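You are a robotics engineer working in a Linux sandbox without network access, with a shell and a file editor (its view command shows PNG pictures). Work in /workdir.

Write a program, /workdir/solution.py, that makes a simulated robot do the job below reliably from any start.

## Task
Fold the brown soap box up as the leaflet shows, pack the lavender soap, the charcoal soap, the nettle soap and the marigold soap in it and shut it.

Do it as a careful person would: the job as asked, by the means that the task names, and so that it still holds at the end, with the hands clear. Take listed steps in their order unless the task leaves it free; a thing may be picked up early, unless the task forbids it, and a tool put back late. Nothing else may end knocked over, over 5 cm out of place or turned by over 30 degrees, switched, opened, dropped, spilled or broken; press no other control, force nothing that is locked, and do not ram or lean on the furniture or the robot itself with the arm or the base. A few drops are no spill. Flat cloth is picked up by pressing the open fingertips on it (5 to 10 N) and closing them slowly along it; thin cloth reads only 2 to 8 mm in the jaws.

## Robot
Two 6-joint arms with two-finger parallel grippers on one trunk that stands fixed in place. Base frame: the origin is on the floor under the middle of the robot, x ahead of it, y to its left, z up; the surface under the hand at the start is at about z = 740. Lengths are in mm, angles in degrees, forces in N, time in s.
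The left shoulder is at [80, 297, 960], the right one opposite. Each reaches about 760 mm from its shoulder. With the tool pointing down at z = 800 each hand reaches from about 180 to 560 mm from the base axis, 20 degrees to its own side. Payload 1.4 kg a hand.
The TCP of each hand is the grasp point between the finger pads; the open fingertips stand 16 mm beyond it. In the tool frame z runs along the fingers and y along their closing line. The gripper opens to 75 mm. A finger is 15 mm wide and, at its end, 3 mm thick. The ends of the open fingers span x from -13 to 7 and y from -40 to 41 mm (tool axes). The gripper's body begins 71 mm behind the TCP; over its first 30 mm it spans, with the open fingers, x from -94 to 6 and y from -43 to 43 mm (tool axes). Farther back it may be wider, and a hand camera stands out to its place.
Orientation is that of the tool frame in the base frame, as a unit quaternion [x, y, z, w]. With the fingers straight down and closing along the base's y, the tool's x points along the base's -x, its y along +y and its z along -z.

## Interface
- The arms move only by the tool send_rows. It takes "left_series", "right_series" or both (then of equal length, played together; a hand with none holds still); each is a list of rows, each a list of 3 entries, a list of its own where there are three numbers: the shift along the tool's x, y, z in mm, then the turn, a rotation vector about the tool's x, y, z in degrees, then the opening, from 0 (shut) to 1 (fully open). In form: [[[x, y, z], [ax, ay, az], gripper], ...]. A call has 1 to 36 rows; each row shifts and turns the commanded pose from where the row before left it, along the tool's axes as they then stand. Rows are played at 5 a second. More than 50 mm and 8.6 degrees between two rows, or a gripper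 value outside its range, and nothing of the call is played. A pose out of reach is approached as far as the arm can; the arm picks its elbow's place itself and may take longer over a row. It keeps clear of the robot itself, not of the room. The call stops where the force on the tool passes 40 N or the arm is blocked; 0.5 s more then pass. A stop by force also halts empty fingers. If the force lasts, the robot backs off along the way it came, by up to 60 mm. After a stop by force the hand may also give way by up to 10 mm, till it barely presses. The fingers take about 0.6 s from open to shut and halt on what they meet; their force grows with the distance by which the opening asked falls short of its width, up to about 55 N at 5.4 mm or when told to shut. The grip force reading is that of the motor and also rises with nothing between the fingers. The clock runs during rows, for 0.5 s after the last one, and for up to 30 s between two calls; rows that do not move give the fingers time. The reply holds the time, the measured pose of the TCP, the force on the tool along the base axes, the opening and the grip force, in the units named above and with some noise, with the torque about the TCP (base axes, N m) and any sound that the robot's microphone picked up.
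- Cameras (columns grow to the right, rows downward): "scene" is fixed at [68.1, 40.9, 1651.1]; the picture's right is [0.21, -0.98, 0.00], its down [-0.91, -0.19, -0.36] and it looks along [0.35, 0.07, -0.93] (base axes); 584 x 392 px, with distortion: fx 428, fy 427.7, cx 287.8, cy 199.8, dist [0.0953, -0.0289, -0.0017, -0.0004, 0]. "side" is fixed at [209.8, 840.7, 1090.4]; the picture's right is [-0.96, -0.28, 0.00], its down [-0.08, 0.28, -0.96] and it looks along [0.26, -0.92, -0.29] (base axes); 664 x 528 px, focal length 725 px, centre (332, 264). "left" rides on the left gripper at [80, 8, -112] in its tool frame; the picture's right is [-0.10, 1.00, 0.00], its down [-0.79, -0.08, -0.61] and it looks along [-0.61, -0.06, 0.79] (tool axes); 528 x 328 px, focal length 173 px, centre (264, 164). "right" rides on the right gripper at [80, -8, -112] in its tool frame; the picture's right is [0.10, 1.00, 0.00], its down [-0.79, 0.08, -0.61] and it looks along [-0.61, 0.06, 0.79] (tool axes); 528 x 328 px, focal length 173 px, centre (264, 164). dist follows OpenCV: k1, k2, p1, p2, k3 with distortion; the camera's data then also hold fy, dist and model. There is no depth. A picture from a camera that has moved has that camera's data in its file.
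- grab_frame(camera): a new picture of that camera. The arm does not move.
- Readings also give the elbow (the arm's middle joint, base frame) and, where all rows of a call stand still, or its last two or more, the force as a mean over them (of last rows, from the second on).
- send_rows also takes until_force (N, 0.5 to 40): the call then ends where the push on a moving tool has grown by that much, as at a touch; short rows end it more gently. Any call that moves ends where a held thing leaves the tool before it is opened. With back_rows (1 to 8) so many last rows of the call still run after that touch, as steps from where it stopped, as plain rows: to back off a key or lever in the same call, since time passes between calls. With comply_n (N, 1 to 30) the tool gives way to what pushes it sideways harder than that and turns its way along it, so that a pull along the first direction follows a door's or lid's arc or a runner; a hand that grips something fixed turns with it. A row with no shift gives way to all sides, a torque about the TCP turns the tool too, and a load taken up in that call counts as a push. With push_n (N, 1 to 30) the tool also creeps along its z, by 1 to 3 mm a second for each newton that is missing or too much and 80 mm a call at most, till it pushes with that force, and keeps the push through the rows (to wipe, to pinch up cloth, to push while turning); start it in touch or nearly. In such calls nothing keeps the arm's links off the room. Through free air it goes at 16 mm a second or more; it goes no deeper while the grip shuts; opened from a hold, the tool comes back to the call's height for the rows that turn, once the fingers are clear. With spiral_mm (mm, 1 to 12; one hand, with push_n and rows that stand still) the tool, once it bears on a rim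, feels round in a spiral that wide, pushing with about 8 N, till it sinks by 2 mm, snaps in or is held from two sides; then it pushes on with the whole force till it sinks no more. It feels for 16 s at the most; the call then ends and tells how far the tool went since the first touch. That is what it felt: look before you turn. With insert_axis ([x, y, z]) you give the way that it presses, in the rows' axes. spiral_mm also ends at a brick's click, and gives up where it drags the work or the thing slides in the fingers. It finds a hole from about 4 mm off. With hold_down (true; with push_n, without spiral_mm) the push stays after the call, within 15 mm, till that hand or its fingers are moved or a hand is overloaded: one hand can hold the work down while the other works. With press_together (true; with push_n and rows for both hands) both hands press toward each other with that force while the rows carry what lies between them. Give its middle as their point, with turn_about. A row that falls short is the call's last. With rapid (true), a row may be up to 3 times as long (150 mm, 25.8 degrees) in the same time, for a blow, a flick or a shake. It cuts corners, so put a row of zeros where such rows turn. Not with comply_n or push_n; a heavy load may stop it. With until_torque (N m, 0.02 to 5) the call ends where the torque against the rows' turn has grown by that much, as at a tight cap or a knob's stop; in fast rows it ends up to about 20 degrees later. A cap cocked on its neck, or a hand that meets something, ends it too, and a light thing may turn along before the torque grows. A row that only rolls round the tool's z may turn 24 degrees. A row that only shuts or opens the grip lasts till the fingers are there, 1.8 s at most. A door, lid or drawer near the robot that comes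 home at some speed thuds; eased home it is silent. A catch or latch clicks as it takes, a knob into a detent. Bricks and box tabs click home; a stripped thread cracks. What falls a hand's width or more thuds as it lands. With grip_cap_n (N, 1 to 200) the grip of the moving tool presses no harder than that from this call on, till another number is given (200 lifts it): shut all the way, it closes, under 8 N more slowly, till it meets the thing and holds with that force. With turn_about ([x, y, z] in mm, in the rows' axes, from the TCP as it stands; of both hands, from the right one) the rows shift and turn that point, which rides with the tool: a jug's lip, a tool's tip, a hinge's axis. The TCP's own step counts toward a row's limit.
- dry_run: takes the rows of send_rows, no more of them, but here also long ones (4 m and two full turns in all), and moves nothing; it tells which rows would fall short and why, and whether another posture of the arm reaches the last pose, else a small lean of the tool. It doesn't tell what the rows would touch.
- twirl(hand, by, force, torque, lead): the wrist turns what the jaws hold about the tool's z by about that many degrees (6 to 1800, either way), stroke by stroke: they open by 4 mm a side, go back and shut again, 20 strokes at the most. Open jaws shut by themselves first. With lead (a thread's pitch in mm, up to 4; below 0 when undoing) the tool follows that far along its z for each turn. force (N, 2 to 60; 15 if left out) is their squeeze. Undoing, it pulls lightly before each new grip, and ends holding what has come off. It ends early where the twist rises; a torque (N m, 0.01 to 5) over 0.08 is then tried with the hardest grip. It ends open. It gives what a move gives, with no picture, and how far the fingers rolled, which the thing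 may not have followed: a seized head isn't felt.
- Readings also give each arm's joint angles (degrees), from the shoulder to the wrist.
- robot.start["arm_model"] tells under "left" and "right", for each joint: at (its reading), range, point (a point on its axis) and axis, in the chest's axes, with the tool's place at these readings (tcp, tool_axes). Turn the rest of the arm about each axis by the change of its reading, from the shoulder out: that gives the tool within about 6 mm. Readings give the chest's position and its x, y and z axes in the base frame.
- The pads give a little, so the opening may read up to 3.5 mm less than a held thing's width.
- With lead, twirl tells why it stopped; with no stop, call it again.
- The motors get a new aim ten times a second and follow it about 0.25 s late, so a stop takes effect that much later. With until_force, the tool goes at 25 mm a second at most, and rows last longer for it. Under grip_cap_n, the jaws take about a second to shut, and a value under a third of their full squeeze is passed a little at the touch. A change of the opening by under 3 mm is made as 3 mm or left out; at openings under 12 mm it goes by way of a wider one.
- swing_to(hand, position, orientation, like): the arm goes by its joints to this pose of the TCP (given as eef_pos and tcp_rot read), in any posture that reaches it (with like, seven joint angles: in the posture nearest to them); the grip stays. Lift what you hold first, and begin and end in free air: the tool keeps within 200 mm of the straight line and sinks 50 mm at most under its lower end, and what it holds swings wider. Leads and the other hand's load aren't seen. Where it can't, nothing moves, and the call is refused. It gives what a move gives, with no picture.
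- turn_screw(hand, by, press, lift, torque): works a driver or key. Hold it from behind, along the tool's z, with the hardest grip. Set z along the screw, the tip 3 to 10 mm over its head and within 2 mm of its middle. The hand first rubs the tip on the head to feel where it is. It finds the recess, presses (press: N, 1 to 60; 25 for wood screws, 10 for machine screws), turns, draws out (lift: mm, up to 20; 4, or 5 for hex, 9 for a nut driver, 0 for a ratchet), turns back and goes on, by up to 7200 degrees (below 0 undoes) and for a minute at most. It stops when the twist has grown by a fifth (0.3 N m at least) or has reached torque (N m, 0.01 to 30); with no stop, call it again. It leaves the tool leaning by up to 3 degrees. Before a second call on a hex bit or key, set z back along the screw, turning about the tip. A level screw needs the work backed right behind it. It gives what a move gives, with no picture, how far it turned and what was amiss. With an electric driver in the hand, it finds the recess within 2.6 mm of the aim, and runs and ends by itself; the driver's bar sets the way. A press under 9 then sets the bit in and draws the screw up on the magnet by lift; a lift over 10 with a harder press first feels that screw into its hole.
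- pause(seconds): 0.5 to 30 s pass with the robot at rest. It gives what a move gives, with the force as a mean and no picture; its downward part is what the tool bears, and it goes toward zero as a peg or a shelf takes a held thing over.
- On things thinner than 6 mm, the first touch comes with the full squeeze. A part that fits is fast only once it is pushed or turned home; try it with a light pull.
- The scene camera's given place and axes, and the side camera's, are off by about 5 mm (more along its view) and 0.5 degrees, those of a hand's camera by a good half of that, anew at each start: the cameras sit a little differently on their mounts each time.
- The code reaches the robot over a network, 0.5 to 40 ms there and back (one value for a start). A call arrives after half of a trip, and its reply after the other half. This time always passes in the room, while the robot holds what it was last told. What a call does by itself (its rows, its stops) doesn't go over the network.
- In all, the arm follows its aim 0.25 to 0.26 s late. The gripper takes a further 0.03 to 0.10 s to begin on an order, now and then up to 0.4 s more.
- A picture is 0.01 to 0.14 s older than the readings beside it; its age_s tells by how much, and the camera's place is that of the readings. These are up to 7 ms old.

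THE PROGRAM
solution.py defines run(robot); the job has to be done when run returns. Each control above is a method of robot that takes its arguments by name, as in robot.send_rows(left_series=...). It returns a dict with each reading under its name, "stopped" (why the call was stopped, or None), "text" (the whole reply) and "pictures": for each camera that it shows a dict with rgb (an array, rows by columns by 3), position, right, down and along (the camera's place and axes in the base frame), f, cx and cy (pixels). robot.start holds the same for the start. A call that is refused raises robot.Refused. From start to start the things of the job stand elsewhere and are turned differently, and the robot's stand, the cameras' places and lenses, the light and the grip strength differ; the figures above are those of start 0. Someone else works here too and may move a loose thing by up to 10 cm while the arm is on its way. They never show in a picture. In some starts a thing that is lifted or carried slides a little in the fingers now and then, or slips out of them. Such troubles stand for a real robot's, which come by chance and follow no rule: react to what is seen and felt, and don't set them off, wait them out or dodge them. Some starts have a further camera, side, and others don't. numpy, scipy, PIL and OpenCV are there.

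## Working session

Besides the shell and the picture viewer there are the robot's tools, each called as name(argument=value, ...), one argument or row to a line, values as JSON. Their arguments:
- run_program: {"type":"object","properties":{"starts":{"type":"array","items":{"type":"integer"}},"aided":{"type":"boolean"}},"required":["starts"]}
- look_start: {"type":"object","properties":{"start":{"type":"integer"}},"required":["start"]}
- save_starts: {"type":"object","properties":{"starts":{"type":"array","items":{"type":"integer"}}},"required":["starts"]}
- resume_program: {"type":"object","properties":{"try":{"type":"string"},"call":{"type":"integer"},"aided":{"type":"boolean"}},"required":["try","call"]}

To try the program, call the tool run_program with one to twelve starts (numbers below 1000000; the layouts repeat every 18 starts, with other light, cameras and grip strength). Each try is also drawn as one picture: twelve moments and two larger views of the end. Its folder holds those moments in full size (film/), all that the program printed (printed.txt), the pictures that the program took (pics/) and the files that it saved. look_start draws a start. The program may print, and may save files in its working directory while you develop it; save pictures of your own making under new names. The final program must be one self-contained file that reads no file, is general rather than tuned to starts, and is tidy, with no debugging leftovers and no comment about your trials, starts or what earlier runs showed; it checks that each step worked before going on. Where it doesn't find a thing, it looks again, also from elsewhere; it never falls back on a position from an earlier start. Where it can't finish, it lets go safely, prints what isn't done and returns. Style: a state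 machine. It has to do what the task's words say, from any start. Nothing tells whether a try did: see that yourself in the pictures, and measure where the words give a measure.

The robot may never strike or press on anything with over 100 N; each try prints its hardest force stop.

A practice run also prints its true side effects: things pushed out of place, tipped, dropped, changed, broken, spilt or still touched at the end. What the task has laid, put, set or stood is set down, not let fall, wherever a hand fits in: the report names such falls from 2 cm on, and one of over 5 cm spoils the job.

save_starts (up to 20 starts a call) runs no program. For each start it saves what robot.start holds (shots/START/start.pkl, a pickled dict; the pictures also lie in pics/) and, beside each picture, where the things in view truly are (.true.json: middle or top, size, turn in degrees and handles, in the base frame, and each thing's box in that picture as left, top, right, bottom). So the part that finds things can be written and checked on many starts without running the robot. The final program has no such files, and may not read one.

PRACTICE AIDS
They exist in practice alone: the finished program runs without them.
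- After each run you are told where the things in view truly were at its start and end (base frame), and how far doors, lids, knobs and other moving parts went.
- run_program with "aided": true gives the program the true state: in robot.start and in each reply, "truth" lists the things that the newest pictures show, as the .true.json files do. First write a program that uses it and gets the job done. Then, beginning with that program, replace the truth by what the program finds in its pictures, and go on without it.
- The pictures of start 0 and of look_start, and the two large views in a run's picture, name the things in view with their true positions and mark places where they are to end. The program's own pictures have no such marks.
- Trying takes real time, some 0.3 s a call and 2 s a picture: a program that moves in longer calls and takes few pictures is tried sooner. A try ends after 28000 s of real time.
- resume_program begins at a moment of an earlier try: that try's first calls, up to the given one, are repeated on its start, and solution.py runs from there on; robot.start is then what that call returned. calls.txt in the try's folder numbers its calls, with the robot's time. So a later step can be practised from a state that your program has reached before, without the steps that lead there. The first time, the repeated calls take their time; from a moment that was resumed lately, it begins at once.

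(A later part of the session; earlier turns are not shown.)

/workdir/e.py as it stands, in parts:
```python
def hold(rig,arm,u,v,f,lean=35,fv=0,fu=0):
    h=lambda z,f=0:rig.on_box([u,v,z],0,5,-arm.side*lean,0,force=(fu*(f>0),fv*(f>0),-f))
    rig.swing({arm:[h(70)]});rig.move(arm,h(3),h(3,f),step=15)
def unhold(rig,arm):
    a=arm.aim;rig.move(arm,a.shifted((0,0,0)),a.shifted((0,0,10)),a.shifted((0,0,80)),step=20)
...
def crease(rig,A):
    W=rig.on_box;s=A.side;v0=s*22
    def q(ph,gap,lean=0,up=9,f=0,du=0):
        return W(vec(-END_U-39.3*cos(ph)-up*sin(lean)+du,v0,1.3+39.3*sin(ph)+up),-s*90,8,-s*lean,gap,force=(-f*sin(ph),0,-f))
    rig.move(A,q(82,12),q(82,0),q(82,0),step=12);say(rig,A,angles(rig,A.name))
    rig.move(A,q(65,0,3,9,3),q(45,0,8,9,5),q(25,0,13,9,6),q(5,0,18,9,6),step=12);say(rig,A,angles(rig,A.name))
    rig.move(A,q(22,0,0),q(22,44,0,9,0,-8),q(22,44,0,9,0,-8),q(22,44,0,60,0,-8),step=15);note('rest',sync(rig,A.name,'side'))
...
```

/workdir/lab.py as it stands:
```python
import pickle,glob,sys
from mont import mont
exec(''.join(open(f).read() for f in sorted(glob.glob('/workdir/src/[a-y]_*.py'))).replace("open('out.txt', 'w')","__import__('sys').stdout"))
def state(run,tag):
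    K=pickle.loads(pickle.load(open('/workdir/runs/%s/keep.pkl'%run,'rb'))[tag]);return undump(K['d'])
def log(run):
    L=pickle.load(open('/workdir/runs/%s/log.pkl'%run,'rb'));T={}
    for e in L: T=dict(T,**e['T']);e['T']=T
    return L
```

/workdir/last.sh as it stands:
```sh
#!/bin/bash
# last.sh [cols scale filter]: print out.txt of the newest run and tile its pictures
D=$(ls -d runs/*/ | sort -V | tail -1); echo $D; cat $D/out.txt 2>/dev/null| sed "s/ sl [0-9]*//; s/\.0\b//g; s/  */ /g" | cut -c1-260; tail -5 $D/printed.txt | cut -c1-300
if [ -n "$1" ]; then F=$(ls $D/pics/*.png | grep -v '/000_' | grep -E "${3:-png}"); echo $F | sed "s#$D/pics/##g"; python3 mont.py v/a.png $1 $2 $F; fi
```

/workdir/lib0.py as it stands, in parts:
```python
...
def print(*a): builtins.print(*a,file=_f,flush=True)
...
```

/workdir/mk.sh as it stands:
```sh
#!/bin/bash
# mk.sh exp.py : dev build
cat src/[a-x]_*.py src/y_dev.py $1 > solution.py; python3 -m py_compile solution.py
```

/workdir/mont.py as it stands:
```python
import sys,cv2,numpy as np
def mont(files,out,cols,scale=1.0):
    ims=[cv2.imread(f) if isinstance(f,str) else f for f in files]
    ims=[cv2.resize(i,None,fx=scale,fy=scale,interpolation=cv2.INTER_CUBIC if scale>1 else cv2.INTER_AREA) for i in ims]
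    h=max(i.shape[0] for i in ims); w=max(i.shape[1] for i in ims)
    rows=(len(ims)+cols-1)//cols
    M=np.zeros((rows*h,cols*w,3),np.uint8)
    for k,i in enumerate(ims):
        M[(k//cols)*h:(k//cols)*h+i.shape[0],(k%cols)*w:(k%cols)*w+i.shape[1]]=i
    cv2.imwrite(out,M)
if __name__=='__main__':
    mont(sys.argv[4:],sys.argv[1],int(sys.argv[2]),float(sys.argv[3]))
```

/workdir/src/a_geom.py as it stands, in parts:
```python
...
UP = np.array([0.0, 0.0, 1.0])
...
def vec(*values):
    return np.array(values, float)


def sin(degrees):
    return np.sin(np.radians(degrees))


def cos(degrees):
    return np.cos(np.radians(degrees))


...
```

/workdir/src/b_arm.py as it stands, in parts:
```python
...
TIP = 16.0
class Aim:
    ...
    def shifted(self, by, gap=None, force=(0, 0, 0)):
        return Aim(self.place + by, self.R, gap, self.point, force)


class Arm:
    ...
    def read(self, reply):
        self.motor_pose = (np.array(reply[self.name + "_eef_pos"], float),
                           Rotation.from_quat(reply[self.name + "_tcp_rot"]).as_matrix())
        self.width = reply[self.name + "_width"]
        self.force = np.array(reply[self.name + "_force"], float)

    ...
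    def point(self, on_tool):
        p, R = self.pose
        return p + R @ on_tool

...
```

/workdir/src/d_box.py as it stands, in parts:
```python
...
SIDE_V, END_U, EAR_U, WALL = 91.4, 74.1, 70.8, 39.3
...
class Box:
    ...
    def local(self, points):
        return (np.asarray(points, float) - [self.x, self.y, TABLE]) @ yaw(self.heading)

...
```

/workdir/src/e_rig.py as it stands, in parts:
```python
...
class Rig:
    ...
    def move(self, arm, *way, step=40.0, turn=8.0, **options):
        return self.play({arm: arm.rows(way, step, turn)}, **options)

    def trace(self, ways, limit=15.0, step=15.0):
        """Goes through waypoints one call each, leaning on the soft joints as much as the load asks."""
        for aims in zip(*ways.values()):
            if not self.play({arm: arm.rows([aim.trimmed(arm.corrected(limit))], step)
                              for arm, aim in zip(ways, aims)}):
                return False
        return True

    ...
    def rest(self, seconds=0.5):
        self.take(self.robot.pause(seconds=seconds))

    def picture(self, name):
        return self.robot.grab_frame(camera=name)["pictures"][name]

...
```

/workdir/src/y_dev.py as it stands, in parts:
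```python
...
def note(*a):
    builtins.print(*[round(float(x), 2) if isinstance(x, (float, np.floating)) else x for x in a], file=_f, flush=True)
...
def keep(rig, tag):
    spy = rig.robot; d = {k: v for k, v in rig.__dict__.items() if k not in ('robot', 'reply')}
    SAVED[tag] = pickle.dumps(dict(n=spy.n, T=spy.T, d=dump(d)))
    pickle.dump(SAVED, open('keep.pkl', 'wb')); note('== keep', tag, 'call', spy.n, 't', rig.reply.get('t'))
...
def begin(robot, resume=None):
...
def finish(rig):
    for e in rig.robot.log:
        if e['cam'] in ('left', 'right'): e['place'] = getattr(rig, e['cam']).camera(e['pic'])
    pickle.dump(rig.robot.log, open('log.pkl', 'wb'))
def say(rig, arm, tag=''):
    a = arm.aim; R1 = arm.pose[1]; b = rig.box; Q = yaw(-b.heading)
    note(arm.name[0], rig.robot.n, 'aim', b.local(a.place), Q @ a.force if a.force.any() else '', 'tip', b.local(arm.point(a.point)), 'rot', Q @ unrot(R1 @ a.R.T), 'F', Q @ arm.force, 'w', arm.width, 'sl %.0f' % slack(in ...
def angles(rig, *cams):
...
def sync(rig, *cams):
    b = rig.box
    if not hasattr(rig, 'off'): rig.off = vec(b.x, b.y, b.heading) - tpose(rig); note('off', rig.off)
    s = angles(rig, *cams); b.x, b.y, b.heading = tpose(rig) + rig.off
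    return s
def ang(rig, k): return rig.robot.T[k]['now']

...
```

```bash
cd /workdir
cat > e9.py <<'E'

def roll(rig,A,v0):
    W=rig.on_box;s=A.side
    a=lambda t:vec(-cos(t),0,sin(t))
    def q(ph,al,be,gap,lean=0,F=0,aim=10,r=26,out=0):
        t=ph+al+be;p=39.3*a(ph)+6.9*a(ph+al)+r*a(t)+(1.3+out)*a(t-90)
        d=vec(aim,0,0)-p
        return W(vec(-END_U,v0,1.3)+p,-s*90,8,s*lean,gap,(0,s*(gap/2+1),TIP),F*d/np.linalg.norm(d))
    ph,al,be=[ang(rig,k) for k in('front wall','wall top','inner wall')]
    rig.move(A,q(ph,al,be,0,15,out=20).shifted(30*UP,0),q(ph,al,be,0,15,out=10),step=15);say(rig,A)
    for w in((45,55,5,0,15,2,60),(60,65,5,0,10,3,50),(70,75,8,10,10,4,30),(76,88,10,30,10,6,15),(80,97,13,45,10,9,10),(82,100,25,55,8,12,10),(85,100,40,52,5,12,10),(87,98,55,45,2,9,10),(88,95,70,30,0,7,10)):
        rig.trace({A:[q(*w)]},8);say(rig,A,angles(rig,A.name))
        if w[2] in(10,25,55):rig.picture('side')
    p=lambda gap:W([-END_U+3.4,v0,14],-s*90,8,0,gap)
    rig.move(A,p(6),p(6));say(rig,A,angles(rig,A.name))
    rig.move(A,p(40),p(40),p(40).shifted(70*UP),step=15);note('rest',sync(rig,A.name,'side'))
def run(robot):
    rig=begin(robot,('039_start9','front'));L,R=rig.arms;W=rig.on_box;b=rig.box
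    rig.move(R,R.aim.shifted((-25,0,0)),R.aim.shifted((-45,-15,40)),step=15)
    unhold(rig,L);note(sync(rig,'right','left'))
    hold(rig,L,0,38,20,32)
    note(sync(rig,'right','left'));rig.rest();keep(rig,'a')
    roll(rig,R,-32)
    rig.rest();keep(rig,'roll')
    finish(rig)
E
cat x1.py e9.py > e.py; ./mk.sh e.py
```

```text
(no output)
```

resume_program(
  try="039_start9",
  call=244,
  aided=true,
)

```text
start 9: the program ran to its end; ended at 330 s after 37 calls; force stops 0; side effects: soap box is still touched; picture: runs/040_start9/film.png
truly, at the start (base frame, mm): brown soap box middle [374.0, 34.0, 741.0], turned -86.0 degrees; lavender soap middle [606.0, 240.0, 752.0], turned -57.0 degrees; brown soap box inside top [376.0, 34.0, 743.0], turned -86.0 degrees; charcoal soap middle [328.0, 259.0, 752.0], turned 31.0 degrees; nettle soap middle [359.0, -174.0, 752.0], turned 147.0 degrees; marigold soap middle [561.0, -206.0, 752.0], turned 85.0 degrees; brown soap box right front ear middle [287.0, -84.0, 741.0], turned to 0.0 degrees (shut 90.0, open 0.0); brown soap box right side middle [382.0, -77.0, 741.0], turned to 0.0 degrees (shut 90.0, open 0.0); brown soap box left front ear middle [271.0, 138.0, 741.0], turned to 0.0 degrees (shut 90.0, open 0.0); brown soap box front wall middle [280.0, 27.0, 741.0], turned to -0.0 degrees (shut 90.0, open 0.0); brown soap box wall top middle [258.0, 25.0, 741.0], turned to -0.0 degrees (shut 90.0, open 0.0); brown soap box left side middle [366.0, 145.0, 741.0], turned to 0.0 degrees (shut 90.0, open 0.0); brown soap box inner wall middle [235.0, 24.0, 741.0], turned to -0.0 degrees (shut 90.0, open 0.0); brown soap box right back ear middle [475.0, -70.0, 741.0], turned to 0.0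 degrees (shut 90.0, open 0.0); brown soap box back wall middle [467.0, 41.0, 741.0], turned to -0.0 degrees (shut 90.0, open 0.0); brown soap box left back ear middle [459.0, 151.0, 741.0], turned to 0.0 degrees (shut 90.0, open 0.0)
truly, at the end (base frame, mm): brown soap box middle [391.0, 9.0, 741.0], turned -88.0 degrees; lavender soap middle [606.0, 240.0, 752.0], turned -57.0 degrees; brown soap box inside top [393.0, 9.0, 743.0], turned -88.0 degrees; charcoal soap middle [328.0, 259.0, 752.0], turned 31.0 degrees; nettle soap middle [359.0, -174.0, 752.0], turned 147.0 degrees; marigold soap middle [561.0, -206.0, 752.0], turned 85.0 degrees; brown soap box left side middle [389.0, 101.0, 761.0], turned to 89.0 degrees (shut 90.0, open 0.0); brown soap box inner wall middle [298.0, 7.0, 797.0], turned to 2.8 degrees (shut 90.0, open 0.0); brown soap box left back ear middle [460.0, 81.0, 761.0], turned to 90.5 degrees (shut 90.0, open 0.0); brown soap box wall top middle [293.0, 7.0, 775.0], turned to 49.9 degrees (shut 90.0, open 0.0); brown soap box left front ear middle [317.0, 75.0, 761.0], turned to 85.9 degrees (shut 90.0, open 0.0); brown soap box right front ear middle [321.0, -60.0, 761.0], turned to 85.5 degrees (shut 90.0, open 0.0); brown soap box front wall middle [305.0, 7.0, 757.0], turned to 50.0 degrees (shut 90.0, open 0.0); brown soap box back wall middle [485.0, 12.0, 741.0], turned to 0.1 degrees (shut 90.0, open 0.0); brown soap box right side middle [394.0, -83.0, 761.0], turned to 88.6 degrees (shut 90.0, open 0.0); brown soap box right back ear middle [463.0, -58.0, 761.0], turned to 91.9 degrees (shut 90.0, open 0.0)
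truly, parts that move: brown soap box right front ear turns from 90 (shut) to 0 (open) degrees: 0 at the start, -39.2 to 149 on the way, 85.5 at the end; brown soap box right side turns from 90 (shut) to 0 (open) degrees: 0 at the start, 0 to 91.8 on the way, 88.6 at the end; brown soap box left front ear turns from 90 (shut) to 0 (open) degrees: 0 at the start, -78.9 to 162.1 on the way, 85.9 at the end; brown soap box front wall turns from 90 (shut) to 0 (open) degrees: -0 at the start, -0 to 88.8 on the way, 50 at the end; brown soap box wall top turns from 90 (shut) to 0 (open) degrees: -0 at the start, -0 to 87.6 on the way, 49.9 at the end; brown soap box left side turns from 90 (shut) to 0 (open) degrees: 0 at the start, 0 to 161.6 on the way, 89 at the end; brown soap box inner wall turns from 90 (shut) to 0 (open) degrees: -0 at the start, -0 to 15.3 on the way, 2.8 at the end; brown soap box right back ear turns from 90 (shut) to 0 (open) degrees: 0 at the start, -39.2 to 172 on the way, 91.9 at the end
```

```bash
cd /workdir && ./last.sh
```

```text
runs/040_start9/
[FW=24 IW=3 LBE=90 LFE=83 LS=75 RBE=92 RFE=76 RS=82 WT=41 box=391,10,742/1/0]
[BW=0 box=391,10,741/1/0]
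== keep a call 253 t 312.9
r 254 aim [-133.6 -32. 42.8] tip [-129.8 -24.6 45.7] rot [ 1.2 -1.2 0.5] F [-0.4 0. 2. ] w 0 
r 256 aim [-95.2 -32. 61.3] [ 1.6 0. -1.2] tip [-98. -29.8 58.9] rot [1.1 0.3 0.2] F [-3. -1.4 0.2] w 0 [FW=42 IW=4 RFE=77 WT=57 box=391,9,741/1/0]
r 258 aim [-74.1 -32. 61.7] [ 1.9 -0. -2.3] tip [-78.8 -32.6 60.5] rot [-0.3 1.2 -0. ] F [-7.1 -4.4 0.2] w 0 [FW=52 IW=7 RFE=79 RS=80 WT=70]
r 260 aim [-59.3 -32. 55.1] [ 1.1 0. -3.8] tip [-66.2 -33. 54.4] rot [-0.1 1.3 -0.1] F [-4. -0.2 3.3] w 9.8 [FW=60 IW=9 LFE=84 RFE=82 WT=83]
r 262 aim [-51.3 -32. 45.3] [-1.1 -0. -5.9] tip [-54.3 -33.2 49.7] rot [-0.1 0.7 0.1] F [-1.5 1.1 7. ] w 29.8 [FW=74 IW=10 LFE=106 LS=78 RFE=97 RS=81]
r 265 aim [-48.2 -32. 37.1] [-3.7 0. -8.2] tip [-45.2 -31.5 39.4] rot [-0.5 0.1 0.1] F [ 1.1 3.3 12.6] w 45 [FW=88 LFE=127 LS=92 RFE=112 RS=90 WT=88]
r 267 aim [-48.9 -32. 29.3] [ -5.7 0. -10.6] tip [-46.9 -31.5 37.7] rot [-0.7 -1.2 0.5] F [ 1.3 0.8 19.2] w 55.2 [LFE=126 RFE=89]
r 270 aim [-51.3 -32. 22.4] [ -6.2 0. -10.3] tip [-46. -32.7 36.4] rot [-1.3 -2.5 -0.3] F [-2. -1.6 25.2] w 52.5 [IW=11]
r 272 aim [-55.2 -32. 18.1] [-4.2 0. -7.9] tip [-46.2 -33.7 32.9] rot [ 0.3 -2.2 -1.1] F [-4.8 -3.4 29.8] w 45.2 []
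r 275 aim [-59.7 -32. 15.7] [-2. -0. -6.7] tip [-45.6 -32.4 35.8] rot [-0.7 -3.4 -1. ] F [-5.6 -4.5 27. ] w 32 [IW=12 LFE=125 WT=87]
r 277 aim [-70.7 -32. 14. ] tip [-61. -31.6 38.1] rot [-1.2 -4. 0.3] F [-9.6 -4.7 11.2] w 28 [FW=89 IW=14 RFE=90 WT=86 box=391,9,741/2/0]
rest [FW=50 IW=3 LFE=86 LS=89 RFE=86 RS=89 WT=50]
== keep roll call 281 t 330
```

```bash
cd /workdir && ls runs/040_start9/pics/*.png | tr '\n' ' ' | sed 's#runs/040_start9/pics/##g'; cat > t1.py <<'E'
from lab import *
L=log('040_start9');S=state('040_start9','a');ims=[]
for e in L:
    if e['n'] in (259,261,263,266,268,273):
        if e['cam']=='right': ims.append(cv2.resize(e['pic']['rgb'][20:300,60:470,::-1],None,fx=1.3,fy=1.3,interpolation=cv2.INTER_CUBIC))
mont(ims,'v/a.png',3)
E
python3 t1.py
```

```text
289_right.png 290_left.png 293_right.png 294_left.png 298_right.png 300_right.png 302_right.png 304_right.png 305_side.png 307_right.png 309_right.png 310_side.png 312_right.png 315_right.png 316_side.png 318_right.png 320_right.png 322_right.png 323_side.png Traceback (most recent call last):
  File "/workdir/t1.py", line 6, in <module>
    mont(ims,'v/a.png',3)
    ~~~~^^^^^^^^^^^^^^^^^
  File "/workdir/mont.py", line 5, in mont
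    h=max(i.shape[0] for i in ims); w=max(i.shape[1] for i in ims)
ValueError: max() iterable argument is empty
```

View /workdir/v/a.png

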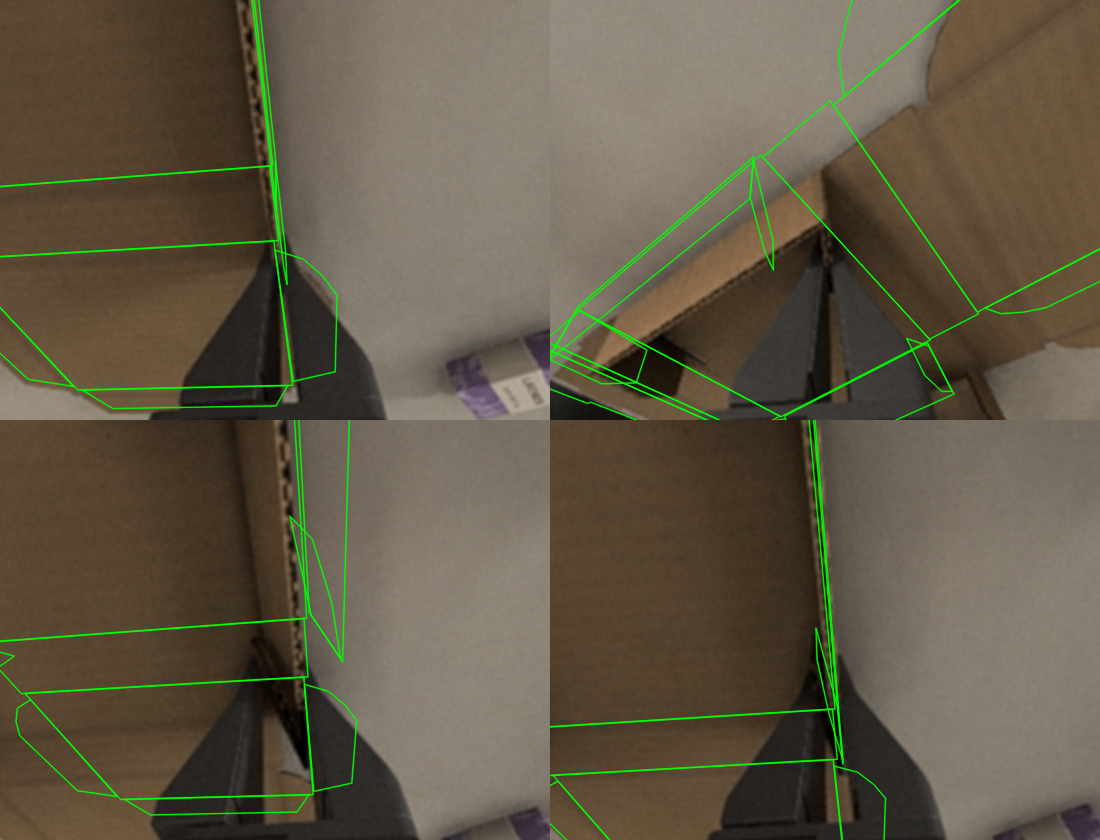

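```bash
cd /workdir && cat > t1.py <<'E'
from lab import *
L=log('040_start9');ims=[]
print([(e['n'],e['cam']) for e in L])
R=[e for e in L if e['cam']=='right']
for e in [R[i] for i in (3,4,5,6,7,9)]:
    ims.append(cv2.resize(e['pic']['rgb'][20:300,60:470,::-1],None,fx=1.0,fy=1.0,interpolation=cv2.INTER_CUBIC))
mont(ims,'v/a.png',3)
E
python3 t1.py
```

```text
[(247, 'right'), (248, 'left'), (251, 'right'), (252, 'left'), (256, 'right'), (258, 'right'), (260, 'right'), (262, 'right'), (263, 'side'), (265, 'right'), (267, 'right'), (268, 'side'), (270, 'right'), (272, 'right'), (273, 'side'), (275, 'right'), (277, 'right'), (279, 'right'), (280, 'side')]
```

View /workdir/v/a.png

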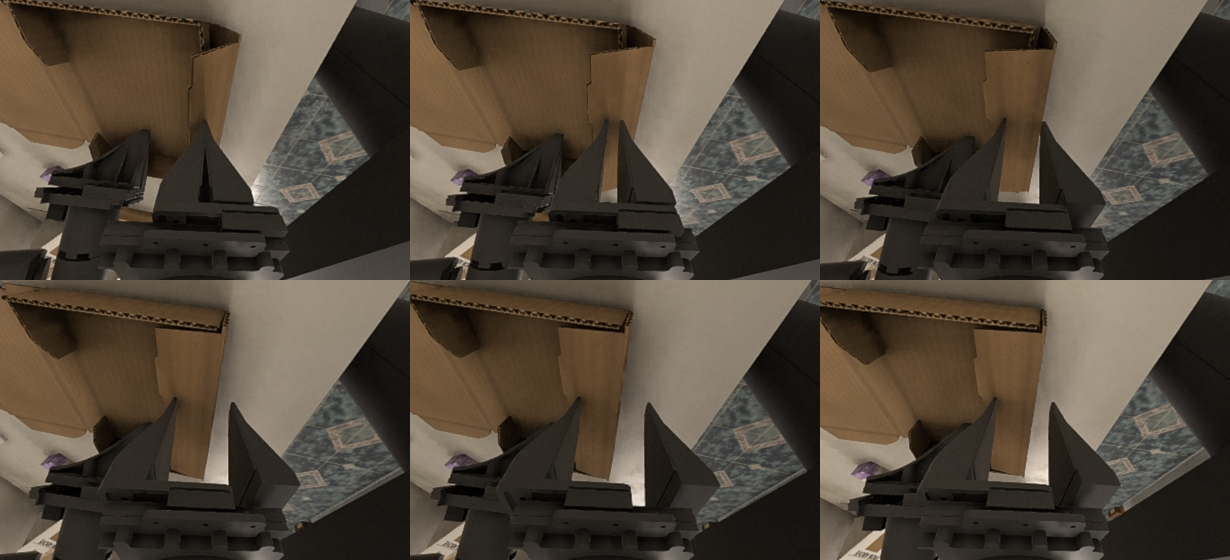

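```bash
cd /workdir
cat > e9.py <<'E'

def roll(rig,A,v0):
    W=rig.on_box;s=A.side
    a=lambda t:vec(-cos(t),0,sin(t))
    def q(ph,al,be,gap,lean=0,m0=0,m1=0,r=27,out=0):
        t=ph+al+be;top=39.3*a(ph);p=top+6.9*a(ph+al)+r*a(t)+(1.3+out)*a(t-90)
        fu,fz=np.linalg.solve([[p[2],-p[0]],[(p-top)[2],-(p-top)[0]]],[m0,m1])
        return W(vec(-END_U,v0,1.3)+p,-s*90,8,s*lean,gap,(0,s*(gap/2+1),TIP),(fu,0,fz))
    ph,al,be=[ang(rig,k) for k in('front wall','wall top','inner wall')]
    rig.move(A,q(ph,al,be,0,15,out=20).shifted(30*UP,0),q(ph,al,be,0,15,out=10),step=15);say(rig,A)
    for w in((65,55,5,0,15,80,80),(80,60,6,0,10,130,120),(88,66,8,10,10,150,140),(89,78,9,30,10,130,150),(87,92,12,45,10,80,250),(86,98,25,55,8,30,400),(86,100,40,52,5,0,380),(87,98,55,45,2,0,250),(88,95,70,30,0,0,200)):
        rig.trace({A:[q(*w)]},8);say(rig,A,angles(rig,A.name))
    p=lambda gap:W([-END_U+3.4,v0,14],-s*90,8,0,gap)
    rig.move(A,p(6),p(6));say(rig,A,angles(rig,A.name))
    rig.move(A,p(40),p(40),p(40).shifted(70*UP),step=15);note('rest',sync(rig,A.name,'side'))
def run(robot):
    rig=begin(robot,('040_start9','roll'));L,R=rig.arms;W=rig.on_box;b=rig.box
    note(sync(rig,'right','left'))
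    roll(rig,R,-32)
    rig.rest();keep(rig,'roll')
    finish(rig)
E
cat x1.py e9.py > e.py; ./mk.sh e.py
```

```text
(no output)
```

resume_program(
  try="040_start9",
  call=281,
  aided=true,
)

```text
start 9: the program ran to its end; ended at 348 s after 27 calls; force stops 1, the hardest at 40 N; side effects: none; picture: runs/041_start9/film.png
truly, at the start (base frame, mm): brown soap box middle [374.0, 34.0, 741.0], turned -86.0 degrees; lavender soap middle [606.0, 240.0, 752.0], turned -57.0 degrees; brown soap box inside top [376.0, 34.0, 743.0], turned -86.0 degrees; charcoal soap middle [328.0, 259.0, 752.0], turned 31.0 degrees; nettle soap middle [359.0, -174.0, 752.0], turned 147.0 degrees; marigold soap middle [561.0, -206.0, 752.0], turned 85.0 degrees; brown soap box right front ear middle [287.0, -84.0, 741.0], turned to 0.0 degrees (shut 90.0, open 0.0); brown soap box right side middle [382.0, -77.0, 741.0], turned to 0.0 degrees (shut 90.0, open 0.0); brown soap box left front ear middle [271.0, 138.0, 741.0], turned to 0.0 degrees (shut 90.0, open 0.0); brown soap box front wall middle [280.0, 27.0, 741.0], turned to -0.0 degrees (shut 90.0, open 0.0); brown soap box wall top middle [258.0, 25.0, 741.0], turned to -0.0 degrees (shut 90.0, open 0.0); brown soap box left side middle [366.0, 145.0, 741.0], turned to 0.0 degrees (shut 90.0, open 0.0); brown soap box inner wall middle [235.0, 24.0, 741.0], turned to -0.0 degrees (shut 90.0, open 0.0); brown soap box right back ear middle [475.0, -70.0, 741.0], turned to 0.0 degrees (shut 90.0, open 0.0); brown soap box back wall middle [467.0, 41.0, 741.0], turned to -0.0 degrees (shut 90.0, open 0.0); brown soap box left back ear middle [459.0, 151.0, 741.0], turned to 0.0 degrees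 (shut 90.0, open 0.0)
truly, at the end (base frame, mm): brown soap box middle [419.0, 11.0, 742.0], turned -88.0 degrees; lavender soap middle [606.0, 240.0, 752.0], turned -57.0 degrees; brown soap box inside top [420.0, 11.0, 743.0], turned -88.0 degrees; charcoal soap middle [328.0, 259.0, 752.0], turned 31.0 degrees; nettle soap middle [359.0, -174.0, 752.0], turned 147.0 degrees; marigold soap middle [561.0, -206.0, 752.0], turned 85.0 degrees; brown soap box left front ear middle [342.0, 82.0, 766.0], turned to 82.6 degrees (shut 90.0, open 0.0); brown soap box left side middle [416.0, 107.0, 761.0], turned to 76.4 degrees (shut 90.0, open 0.0); brown soap box inner wall middle [324.0, 8.0, 795.0], turned to 21.6 degrees (shut 90.0, open 0.0); brown soap box wall top middle [318.0, 8.0, 774.0], turned to 40.3 degrees (shut 90.0, open 0.0); brown soap box front wall middle [331.0, 9.0, 756.0], turned to 47.6 degrees (shut 90.0, open 0.0); brown soap box right front ear middle [347.0, -60.0, 763.0], turned to 82.2 degrees (shut 90.0, open 0.0); brown soap box left back ear middle [487.0, 88.0, 766.0], turned to 90.1 degrees (shut 90.0, open 0.0); brown soap box back wall middle [512.0, 14.0, 742.0], turned to -0.1 degrees (shut 90.0, open 0.0); brown soap box right side middle [421.0, -82.0, 761.0], turned to 85.3 degrees (shut 90.0, open 0.0); brown soap box right back ear middle [491.0, -57.0, 763.0], turned to 91.4 degrees (shut 90.0, open 0.0)
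truly, parts that move: brown soap box right front ear turns from 90 (shut) to 0 (open) degrees: 0 at the start, 0 to 112 on the way, 82.2 at the end; brown soap box right side turns from 90 (shut) to 0 (open) degrees: 0 at the start, 0 to 90.4 on the way, 85.3 at the end; brown soap box left front ear turns from 90 (shut) to 0 (open) degrees: 0 at the start, 0 to 126.6 on the way, 82.6 at the end; brown soap box front wall turns from 90 (shut) to 0 (open) degrees: -0 at the start, -0 to 88.8 on the way, 47.6 at the end; brown soap box wall top turns from 90 (shut) to 0 (open) degrees: -0 at the start, -0 to 93 on the way, 40.3 at the end; brown soap box left side turns from 90 (shut) to 0 (open) degrees: 0 at the start, 0 to 92.1 on the way, 76.4 at the end; brown soap box inner wall turns from 90 (shut) to 0 (open) degrees: -0 at the start, -0 to 31.9 on the way, 21.6 at the end; brown soap box right back ear turns from 90 (shut) to 0 (open) degrees: 0 at the start, 0 to 91.9 on the way, 91.4 at the end
```

```bash
cd /workdir && ./last.sh
```

```text
runs/041_start9/
[FW=50 IW=3 LBE=90 LFE=86 LS=89 RBE=92 RFE=86 RS=89 WT=50 box=391,9,741/2/0]
r 284 aim [-103.3 -32. 67. ] tip [-100.8 -25.9 71.2] rot [ 1.3 -1.2 0.2] F [0.9 1.5 2.3] w 0 
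r 286 aim [-72.8 -32. 65.8] [ 1.2 -0. -2.6] tip [-70.9 -31.6 64.3] rot [ 0.3 0.1 -0.1] F [-3.2 -1.8 1.3] w 0 [FW=67 IW=4 LFE=87 LS=88 RFE=87 RS=88 WT=59]
r 288 aim [-54. -32. 60.6] [ 0.9 0. -3.8] tip [-56.9 -31.6 57.4] rot [0.2 0.4 0. ] F [-3.6 -2.2 4. ] w 0 [FW=77 IW=5 LFE=88 RFE=88 WT=70]
r 290 aim [-44. -32. 53.2] [ 0.4 0. -4.3] tip [-47.7 -32.8 51. ] rot [-0.6 0.9 0.2] F [-4.1 -2.5 3.2] w 10 [FW=84 IW=6 LFE=89 RFE=89 WT=77]
r 292 aim [-41.2 -32. 45.3] [-0.4 -0. -4.5] tip [-42.6 -32.2 48.8] rot [-0. 0.6 0.5] F [0. 0.5 5.1] w 30 [FW=87 WT=78]
r 294 aim [-42.5 -32. 36.8] [-4. -0. -7.] tip [-42.1 -31.8 36.6] rot [ 0.1 -0. -0.1] F [3.7 1.1 6.8] w 45.2 [FW=80 IW=16 LS=90 RS=90 WT=93]
 ! 295 stopped in row 4 (left hand): the force on the tool passed its limit at 40 N (the readings are from after the stop); the commanded pose is now the measured one ['stops so far: 1, the hardest at 40 N', 'stopped in row 4 (left hand): the force on the tool
r 296 aim [-68.9 -31. 36.9] tip [-68.9 -31. 36.9] rot [0. 0. 0.] F [ 2.1 0.4 -0.9] w 55.2 [BW=-0 FW=51 IW=32 LFE=86 LS=89 RFE=86 RS=89 WT=52 box=398,9,742/0/0]
 ! 297 None ['stops so far: 1, the hardest at 40 N']
r 298 aim [-50.3 -32. 21.3] [-9.2 -0. -7.7] tip [-112.9 -49.5 4.4] rot [-3.4 12.7 0.2] F [3.9 2.5 4.5] w 52.5 [FW=45 LFE=83 LS=79 RFE=84 RS=87 WT=51 box=362,-3,741/-4/0]
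 ! 299 None ['stops so far: 1, the hardest at 40 N']
r 300 aim [-54.7 -32. 17.2] [-6.1 -0. -5. ] tip [-57.4 -39.6 10.3] rot [-1.5 0.8 -0.4] F [ 4.2 3.5 -2.2] w 45.5 [LS=76 RFE=83 box=394,1,742/-3/0]
 ! 301 None ['stops so far: 1, the hardest at 40 N']
r 302 aim [-59.4 -32. 14.8] [-4.9 0. -4.5] tip [-48.9 -30.9 18. ] rot [ 0. -2.5 -0.5] F [-2.2 -3.8 0.6] w 30.5 [BW=0 box=417,7,741/-3/0]
 ! 303 None ['stops so far: 1, the hardest at 40 N']
r 304 aim [-70.7 -32. 14. ] tip [-63.7 -26.8 25.6] rot [ 0.5 -2. -0.1] F [-0.9 -2.9 5.9] w 7.8 [BW=-0 FW=60 IW=7 RBE=91 RFE=85 RS=86 WT=31 box=421,15,742/1/0]
 ! 305 None ['stops so far: 1, the hardest at 40 N']
rest [FW=48 IW=22 RFE=82 RS=85 WT=40 box=419,11,742/2/0]
 ! 308 None ['stops so far: 1, the hardest at 40 N']
== keep roll call 308 t 348.3
```

```bash
cd /workdir && cat > t1.py <<'E'
from lab import *
L=log('041_start9');ims=[]
R=[e for e in L if e['cam']=='right']
for e in [R[i] for i in (4,5,6)]:
    ims.append(e['pic']['rgb'][:,20:480,::-1])
mont(ims,'v/a.png',3)
E
python3 t1.py; grep -n -A3 -B2 "29[3-5]" runs/041_start9/calls.txt | cut -c1-200 | tail -12; ls runs/041_start9/film
```

```text
237-237 298.5 s send_rows
238-238 298.5 s grab_frame
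239-239 300.9 s send_rows
--
291-291 336.2 s send_rows
292-292 336.3 s grab_frame
293:293 337.4 s send_rows
294:294 337.4 s grab_frame
295:295 339.0 s send_rows
296-296 339.0 s grab_frame
297-297 341.0 s send_rows
298-298 341.0 s grab_frame
00_302s.png
01_302s.png
02_318s.png
03_318s.png
04_318s.png
05_318s.png
06_336s.png
07_336s.png
08_336s.png
09_336s.png
10_348s.png
11_348s.png
```

View /workdir/v/a.png

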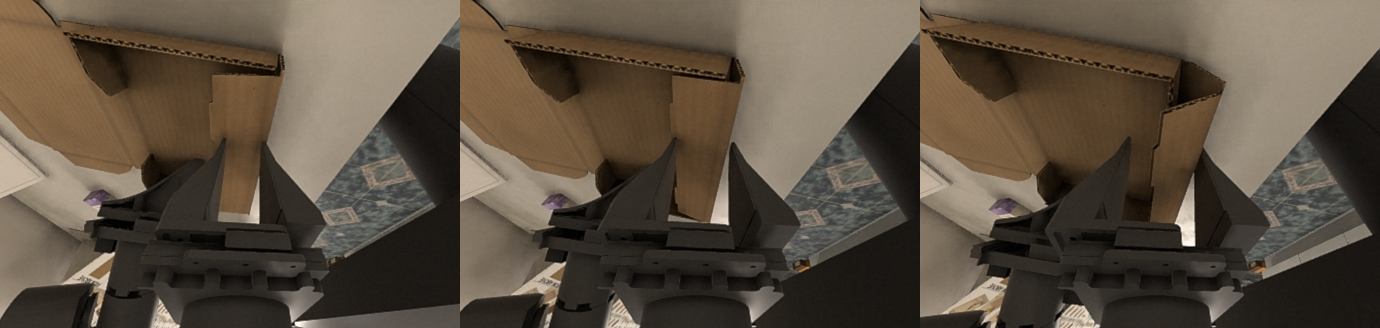

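```bash
cd /workdir
cat > e9.py <<'E'

def roll(rig,A,v0):
    W=rig.on_box;s=A.side
    a=lambda t:vec(-cos(t),0,sin(t))
    def q(ph,al,be,gap,lean=0,m0=0,m1=0,r=24,out=0):
        t=ph+al+be;top=39.3*a(ph);p=top+6.9*a(ph+al)+r*a(t)+(1.3+out)*a(t-90)
        fu,fz=np.linalg.solve([[p[2],-p[0]],[(p-top)[2],-(p-top)[0]]],[m0,m1])
        return W(vec(-END_U,v0,1.3)+p,-s*90,8,s*lean,gap,(0,s*(gap/2+1),TIP),(fu,0,fz))
    ph,al,be=[ang(rig,k) for k in('front wall','wall top','inner wall')]
    rig.move(A,q(ph,al,be,0,15,out=20).shifted(30*UP,0),q(ph,al,be,0,15,out=10),step=15);say(rig,A)
    for w in((65,55,5,0,15,100,80),(80,60,6,0,10,160,120),(88,66,8,10,5,190,140),(89,78,9,40,0,190,150)):
        rig.trace({A:[q(*w)]},5);say(rig,A,angles(rig,A.name))
    def p(z,gap,down=0,inward=0,near=-76.5):
        return W([near,v0,z],-s*90,8,0,gap,(0,-s*gap/2,TIP),(inward,0,-down))
    tipz=lambda:rig.box.local(A.point(vec(0,0,TIP)))[2]
    rig.move(A,p(38,40,7,0,-86));say(rig,A,angles(rig,A.name))
    F=10
    for i in range(8):
        z=tipz();gap=30 if z>30 else 24
        rig.move(A,p(min(z-4,36),gap,F,1));say(rig,A,angles(rig,A.name))
        if tipz()<24:break
        if z-tipz()<3:F=min(F+3,25)
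    rig.move(A,p(16,16,3),p(14,6),p(14,6));say(rig,A,angles(rig,A.name))
    rig.move(A,p(14,0),p(14,0));say(rig,A,angles(rig,A.name))
    rig.move(A,p(14,30,0,0,-84),p(14,30,0,0,-84),p(80,30,0,0,-84),step=15);note('rest',sync(rig,A.name,'side'))
def run(robot):
    rig=begin(robot,('040_start9','roll'));L,R=rig.arms;W=rig.on_box;b=rig.box
    note(sync(rig,'right','left'))
    unhold(rig,L);hold(rig,L,25,38,12,30)
    roll(rig,R,-40)
    rig.rest();keep(rig,'roll')
    finish(rig)
E
cat x1.py e9.py > e.py; ./mk.sh e.py
```

```text
(no output)
```

resume_program(
  try="040_start9",
  call=281,
  aided=true,
)

```text
start 9: the program ran to its end; ended at 351 s after 30 calls; force stops 0; side effects: soap box is still touched; soap box left back ear is still touched; picture: runs/042_start9/film.png
truly, at the start (base frame, mm): brown soap box middle [374.0, 34.0, 741.0], turned -86.0 degrees; lavender soap middle [606.0, 240.0, 752.0], turned -57.0 degrees; brown soap box inside top [376.0, 34.0, 743.0], turned -86.0 degrees; charcoal soap middle [328.0, 259.0, 752.0], turned 31.0 degrees; nettle soap middle [359.0, -174.0, 752.0], turned 147.0 degrees; marigold soap middle [561.0, -206.0, 752.0], turned 85.0 degrees; brown soap box right front ear middle [287.0, -84.0, 741.0], turned to 0.0 degrees (shut 90.0, open 0.0); brown soap box right side middle [382.0, -77.0, 741.0], turned to 0.0 degrees (shut 90.0, open 0.0); brown soap box left front ear middle [271.0, 138.0, 741.0], turned to 0.0 degrees (shut 90.0, open 0.0); brown soap box front wall middle [280.0, 27.0, 741.0], turned to -0.0 degrees (shut 90.0, open 0.0); brown soap box wall top middle [258.0, 25.0, 741.0], turned to -0.0 degrees (shut 90.0, open 0.0); brown soap box left side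 middle [366.0, 145.0, 741.0], turned to 0.0 degrees (shut 90.0, open 0.0); brown soap box inner wall middle [235.0, 24.0, 741.0], turned to -0.0 degrees (shut 90.0, open 0.0); brown soap box right back ear middle [475.0, -70.0, 741.0], turned to 0.0 degrees (shut 90.0, open 0.0); brown soap box back wall middle [467.0, 41.0, 741.0], turned to -0.0 degrees (shut 90.0, open 0.0); brown soap box left back ear middle [459.0, 151.0, 741.0], turned to 0.0 degrees (shut 90.0, open 0.0)
truly, at the end (base frame, mm): brown soap box middle [392.0, 9.0, 741.0], turned -88.0 degrees; lavender soap middle [606.0, 240.0, 752.0], turned -57.0 degrees; brown soap box inside top [394.0, 9.0, 743.0], turned -88.0 degrees; charcoal soap middle [328.0, 259.0, 752.0], turned 31.0 degrees; nettle soap middle [359.0, -174.0, 752.0], turned 147.0 degrees; marigold soap middle [561.0, -206.0, 752.0], turned 85.0 degrees; brown soap box left back ear middle [460.0, 80.0, 761.0], turned to 90.4 degrees (shut 90.0, open 0.0); brown soap box left side middle [389.0, 100.0, 761.0], turned to 89.0 degrees (shut 90.0, open 0.0); brown soap box inner wall middle [311.0, 6.0, 790.0], turned to 36.1 degrees (shut 90.0, open 0.0); brown soap box wall top middle [295.0, 5.0, 775.0], turned to 55.3 degrees (shut 90.0, open 0.0); brown soap box right front ear middle [322.0, -62.0, 761.0], turned to 85.8 degrees (shut 90.0, open 0.0); brown soap box back wall middle [486.0, 12.0, 741.0], turned to 0.1 degrees (shut 90.0, open 0.0); brown soap box front wall middle [306.0, 6.0, 757.0], turned to 51.6 degrees (shut 90.0, open 0.0); brown soap box left front ear middle [317.0, 74.0, 761.0], turned to 86.1 degrees (shut 90.0, open 0.0); brown soap box right side middle [395.0, -83.0, 761.0], turned to 88.7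 degrees (shut 90.0, open 0.0); brown soap box right back ear middle [464.0, -59.0, 761.0], turned to 91.9 degrees (shut 90.0, open 0.0)
truly, parts that move: brown soap box right front ear turns from 90 (shut) to 0 (open) degrees: 0 at the start, 0 to 90 on the way, 85.8 at the end; brown soap box right side turns from 90 (shut) to 0 (open) degrees: 0 at the start, 0 to 90 on the way, 88.7 at the end; brown soap box left front ear turns from 90 (shut) to 0 (open) degrees: 0 at the start, 0 to 90 on the way, 86.1 at the end; brown soap box front wall turns from 90 (shut) to 0 (open) degrees: -0 at the start, -0 to 90.6 on the way, 51.6 at the end; brown soap box wall top turns from 90 (shut) to 0 (open) degrees: -0 at the start, -0 to 98.5 on the way, 55.3 at the end; brown soap box left side turns from 90 (shut) to 0 (open) degrees: 0 at the start, 0 to 90 on the way, 89 at the end; brown soap box inner wall turns from 90 (shut) to 0 (open) degrees: -0 at the start, -0 to 73.3 on the way, 36.1 at the end; brown soap box right back ear turns from 90 (shut) to 0 (open) degrees: 0 at the start, 0 to 91.9 on the way, 91.9 at the end
```

```bash
cd /workdir && ./last.sh
```

```text
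runs/042_start9/
[FW=50 IW=3 LBE=90 LFE=86 LS=89 RBE=92 RFE=86 RS=89 WT=50 box=391,9,741/2/0]
r 287 aim [-103.9 -40. 64.1] tip [-99.7 -32.8 67.7] rot [ 1.4 -1.2 0.3] F [-1.5 0.4 0.8] w 0 
r 289 aim [-74.6 -40. 63.3] [ 1.6 -0. -2.3] tip [-72.5 -38.6 62.6] rot [ 0.5 -0.5 0. ] F [-3. 0.6 0.1] w 0 [FW=66 LFE=87 LS=88 RFE=87 RS=88 WT=61]
r 291 aim [-56.5 -40. 58.9] [ 1.7 -0. -3.6] tip [-57.6 -39. 58. ] rot [-0. 0.3 0.2] F [-4.2 -2. 1.8] w 0 [FW=79 IW=4 LFE=88 RFE=88 WT=67]
r 293 aim [-46.8 -40. 52.3] [ 1.4 -0. -4.3] tip [-48.2 -39.4 52. ] rot [-0.2 -0.1 -0.6] F [-2.5 -0.7 1.9] w 10 [FW=87 IW=6 LFE=89 RFE=89 WT=73]
r 295 aim [-44.2 -40. 45.1] [ 1.1 -0. -4.7] tip [-39.4 -39.4 46. ] rot [ 0.3 -0.6 0.4] F [-3. -1.7 2.4] w 40 [FW=88 IW=7 WT=81]
r 297 aim [-86. -40. 38.] [ 0. 0. -7.] tip [-80.4 -38.2 36.2] rot [-0.2 -0.9 0.2] F [-3.4 -4.4 4.9] w 40 [FW=90 IW=10 LFE=90 LS=89 RFE=90 RS=89 WT=92]
r 299 aim [-76.5 -40. 32.5] [ 1. -0. -10.] tip [-75.3 -39.6 33.8] rot [-0.3 -0.6 -0.1] F [-1.4 -1.1 8.6] w 30.5 [FW=91 IW=11 LS=90 RS=90 WT=96]
r 301 aim [-76.5 -40. 30. ] [ 1. -0. -13.] tip [-76. -39.6 27.3] rot [-0.7 -0.3 0.2] F [0.3 2.7 9.6] w 30 [IW=24 WT=98]
r 303 aim [-76.5 -40. 23.4] [ 1. -0. -13.] tip [-75.5 -40. 23. ] rot [-0.6 -0. 0.4] F [-0.4 0.7 9.6] w 24.5 [IW=40]
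r 305 aim [-76.5 -40. 14. ] tip [-71.5 -39.2 24.3] rot [-0.3 -1.4 0.3] F [-1.3 0. 6. ] w 15 [FW=89 IW=71 WT=89]
r 307 aim [-76.5 -40. 14. ] tip [-69.2 -38.8 24.7] rot [-0.3 -1.9 0.5] F [-0.2 -0.2 5.2] w 14.5 [IW=73 WT=87]
rest [FW=52 IW=36 LFE=86 LS=89 RFE=86 RS=89 WT=55 box=392,9,741/2/0]
== keep roll call 311 t 350.9
```

```bash
cd /workdir
python3 - <<'E'
s=open('/workdir/e9.py').read()
s=s.replace("""    def p(z,gap,down=0,inward=0,near=-76.5):
        return W([near,v0,z],-s*90,8,0,gap,(0,-s*gap/2,TIP),(inward,0,-down))""","""    def p(z,gap,down=0,inward=0,near=-76.5,lean=0):
        return W([near,v0,z],-s*90,8,-s*lean,gap,(0,-s*gap/2,TIP),(inward,0,-down))""")
s=s.replace("""    rig.move(A,p(16,16,3),p(14,6),p(14,6));say(rig,A,angles(rig,A.name))
    rig.move(A,p(14,0),p(14,0));say(rig,A,angles(rig,A.name))
    rig.move(A,p(14,30,0,0,-84),p(14,30,0,0,-84),p(80,30,0,0,-84),step=15);note('rest',sync(rig,A.name,'side'))
""","""    rig.rest();keep(rig,'plunge')
    rig.move(A,p(26,24,5,0,-81,18));say(rig,A,angles(rig,A.name))
    rig.move(A,p(24,0,2,0,-81,18),p(24,0,2,0,-81,18));say(rig,A,angles(rig,A.name))
    rig.move(A,p(23,0,2,0,-76,9));say(rig,A,angles(rig,A.name))
    rig.move(A,p(22,0,2,0,-71,0));say(rig,A,angles(rig,A.name))
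    rig.move(A,p(22,0,2,0,-69,-6));say(rig,A,angles(rig,A.name))
    rig.move(A,p(22,14,0,0,-78),p(22,14,0,0,-78));say(rig,A,angles(rig,A.name))
    rig.move(A,p(22,30,0,0,-84),p(22,30,0,0,-84),p(80,30,0,0,-84),step=15);note('rest',sync(rig,A.name,'side'))
""")
s=s.replace("hold(rig,L,25,38,12,30)","hold(rig,L,15,36,12,30)")
open('/workdir/e9.py','w').write(s)
E
cat x1.py e9.py > e.py; ./mk.sh e.py
```

```text
(no output)
```

resume_program(
  try="040_start9",
  call=281,
  aided=true,
)

```text
start 9: the program ran to its end; ended at 355 s after 39 calls; force stops 0; side effects: soap box is still touched; picture: runs/043_start9/film.png
truly, at the start (base frame, mm): brown soap box middle [374.0, 34.0, 741.0], turned -86.0 degrees; lavender soap middle [606.0, 240.0, 752.0], turned -57.0 degrees; brown soap box inside top [376.0, 34.0, 743.0], turned -86.0 degrees; charcoal soap middle [328.0, 259.0, 752.0], turned 31.0 degrees; nettle soap middle [359.0, -174.0, 752.0], turned 147.0 degrees; marigold soap middle [561.0, -206.0, 752.0], turned 85.0 degrees; brown soap box right front ear middle [287.0, -84.0, 741.0], turned to 0.0 degrees (shut 90.0, open 0.0); brown soap box right side middle [382.0, -77.0, 741.0], turned to 0.0 degrees (shut 90.0, open 0.0); brown soap box left front ear middle [271.0, 138.0, 741.0], turned to 0.0 degrees (shut 90.0, open 0.0); brown soap box front wall middle [280.0, 27.0, 741.0], turned to -0.0 degrees (shut 90.0, open 0.0); brown soap box wall top middle [258.0, 25.0, 741.0], turned to -0.0 degrees (shut 90.0, open 0.0); brown soap box left side middle [366.0, 145.0, 741.0], turned to 0.0 degrees (shut 90.0, open 0.0); brown soap box inner wall middle [235.0, 24.0, 741.0], turned to -0.0 degrees (shut 90.0,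 open 0.0); brown soap box right back ear middle [475.0, -70.0, 741.0], turned to 0.0 degrees (shut 90.0, open 0.0); brown soap box back wall middle [467.0, 41.0, 741.0], turned to -0.0 degrees (shut 90.0, open 0.0); brown soap box left back ear middle [459.0, 151.0, 741.0], turned to 0.0 degrees (shut 90.0, open 0.0)
truly, at the end (base frame, mm): brown soap box middle [393.0, 8.0, 741.0], turned -87.0 degrees; lavender soap middle [606.0, 240.0, 752.0], turned -57.0 degrees; brown soap box inside top [395.0, 8.0, 743.0], turned -87.0 degrees; charcoal soap middle [328.0, 259.0, 752.0], turned 31.0 degrees; nettle soap middle [359.0, -174.0, 752.0], turned 147.0 degrees; marigold soap middle [561.0, -206.0, 752.0], turned 85.0 degrees; brown soap box left side middle [389.0, 100.0, 761.0], turned to 89.0 degrees (shut 90.0, open 0.0); brown soap box left back ear middle [461.0, 81.0, 761.0], turned to 90.4 degrees (shut 90.0, open 0.0); brown soap box inner wall middle [317.0, 4.0, 781.0], turned to 65.3 degrees (shut 90.0, open 0.0); brown soap box wall top middle [297.0, 3.0, 776.0], turned to 56.6 degrees (shut 90.0, open 0.0); brown soap box right front ear middle [324.0, -63.0, 761.0], turned to 85.9 degrees (shut 90.0, open 0.0); brown soap box front wall middle [307.0, 4.0, 757.0], turned to 52.2 degrees (shut 90.0, open 0.0); brown soap box back wall middle [487.0, 12.0, 741.0], turned to 0.1 degrees (shut 90.0, open 0.0); brown soap box left front ear middle [318.0, 72.0, 761.0], turned to 86.1 degrees (shut 90.0, open 0.0); brown soap box right side middle [398.0, -84.0, 761.0], turned to 88.7 degrees (shut 90.0, open 0.0); brown soap box right back ear middle [467.0, -58.0, 761.0], turned to 91.8 degrees (shut 90.0, open 0.0)
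truly, parts that move: brown soap box right front ear turns from 90 (shut) to 0 (open) degrees: 0 at the start, 0 to 90 on the way, 85.9 at the end; brown soap box right side turns from 90 (shut) to 0 (open) degrees: 0 at the start, 0 to 90.1 on the way, 88.7 at the end; brown soap box left front ear turns from 90 (shut) to 0 (open) degrees: 0 at the start, 0 to 90 on the way, 86.1 at the end; brown soap box front wall turns from 90 (shut) to 0 (open) degrees: -0 at the start, -0 to 90.7 on the way, 52.2 at the end; brown soap box wall top turns from 90 (shut) to 0 (open) degrees: -0 at the start, -0 to 98.4 on the way, 56.6 at the end; brown soap box left side turns from 90 (shut) to 0 (open) degrees: 0 at the start, 0 to 90.1 on the way, 89 at the end; brown soap box inner wall turns from 90 (shut) to 0 (open) degrees: -0 at the start, -0 to 121 on the way, 65.3 at the end; brown soap box right back ear turns from 90 (shut) to 0 (open) degrees: 0 at the start, 0 to 91.9 on the way, 91.8 at the end
```

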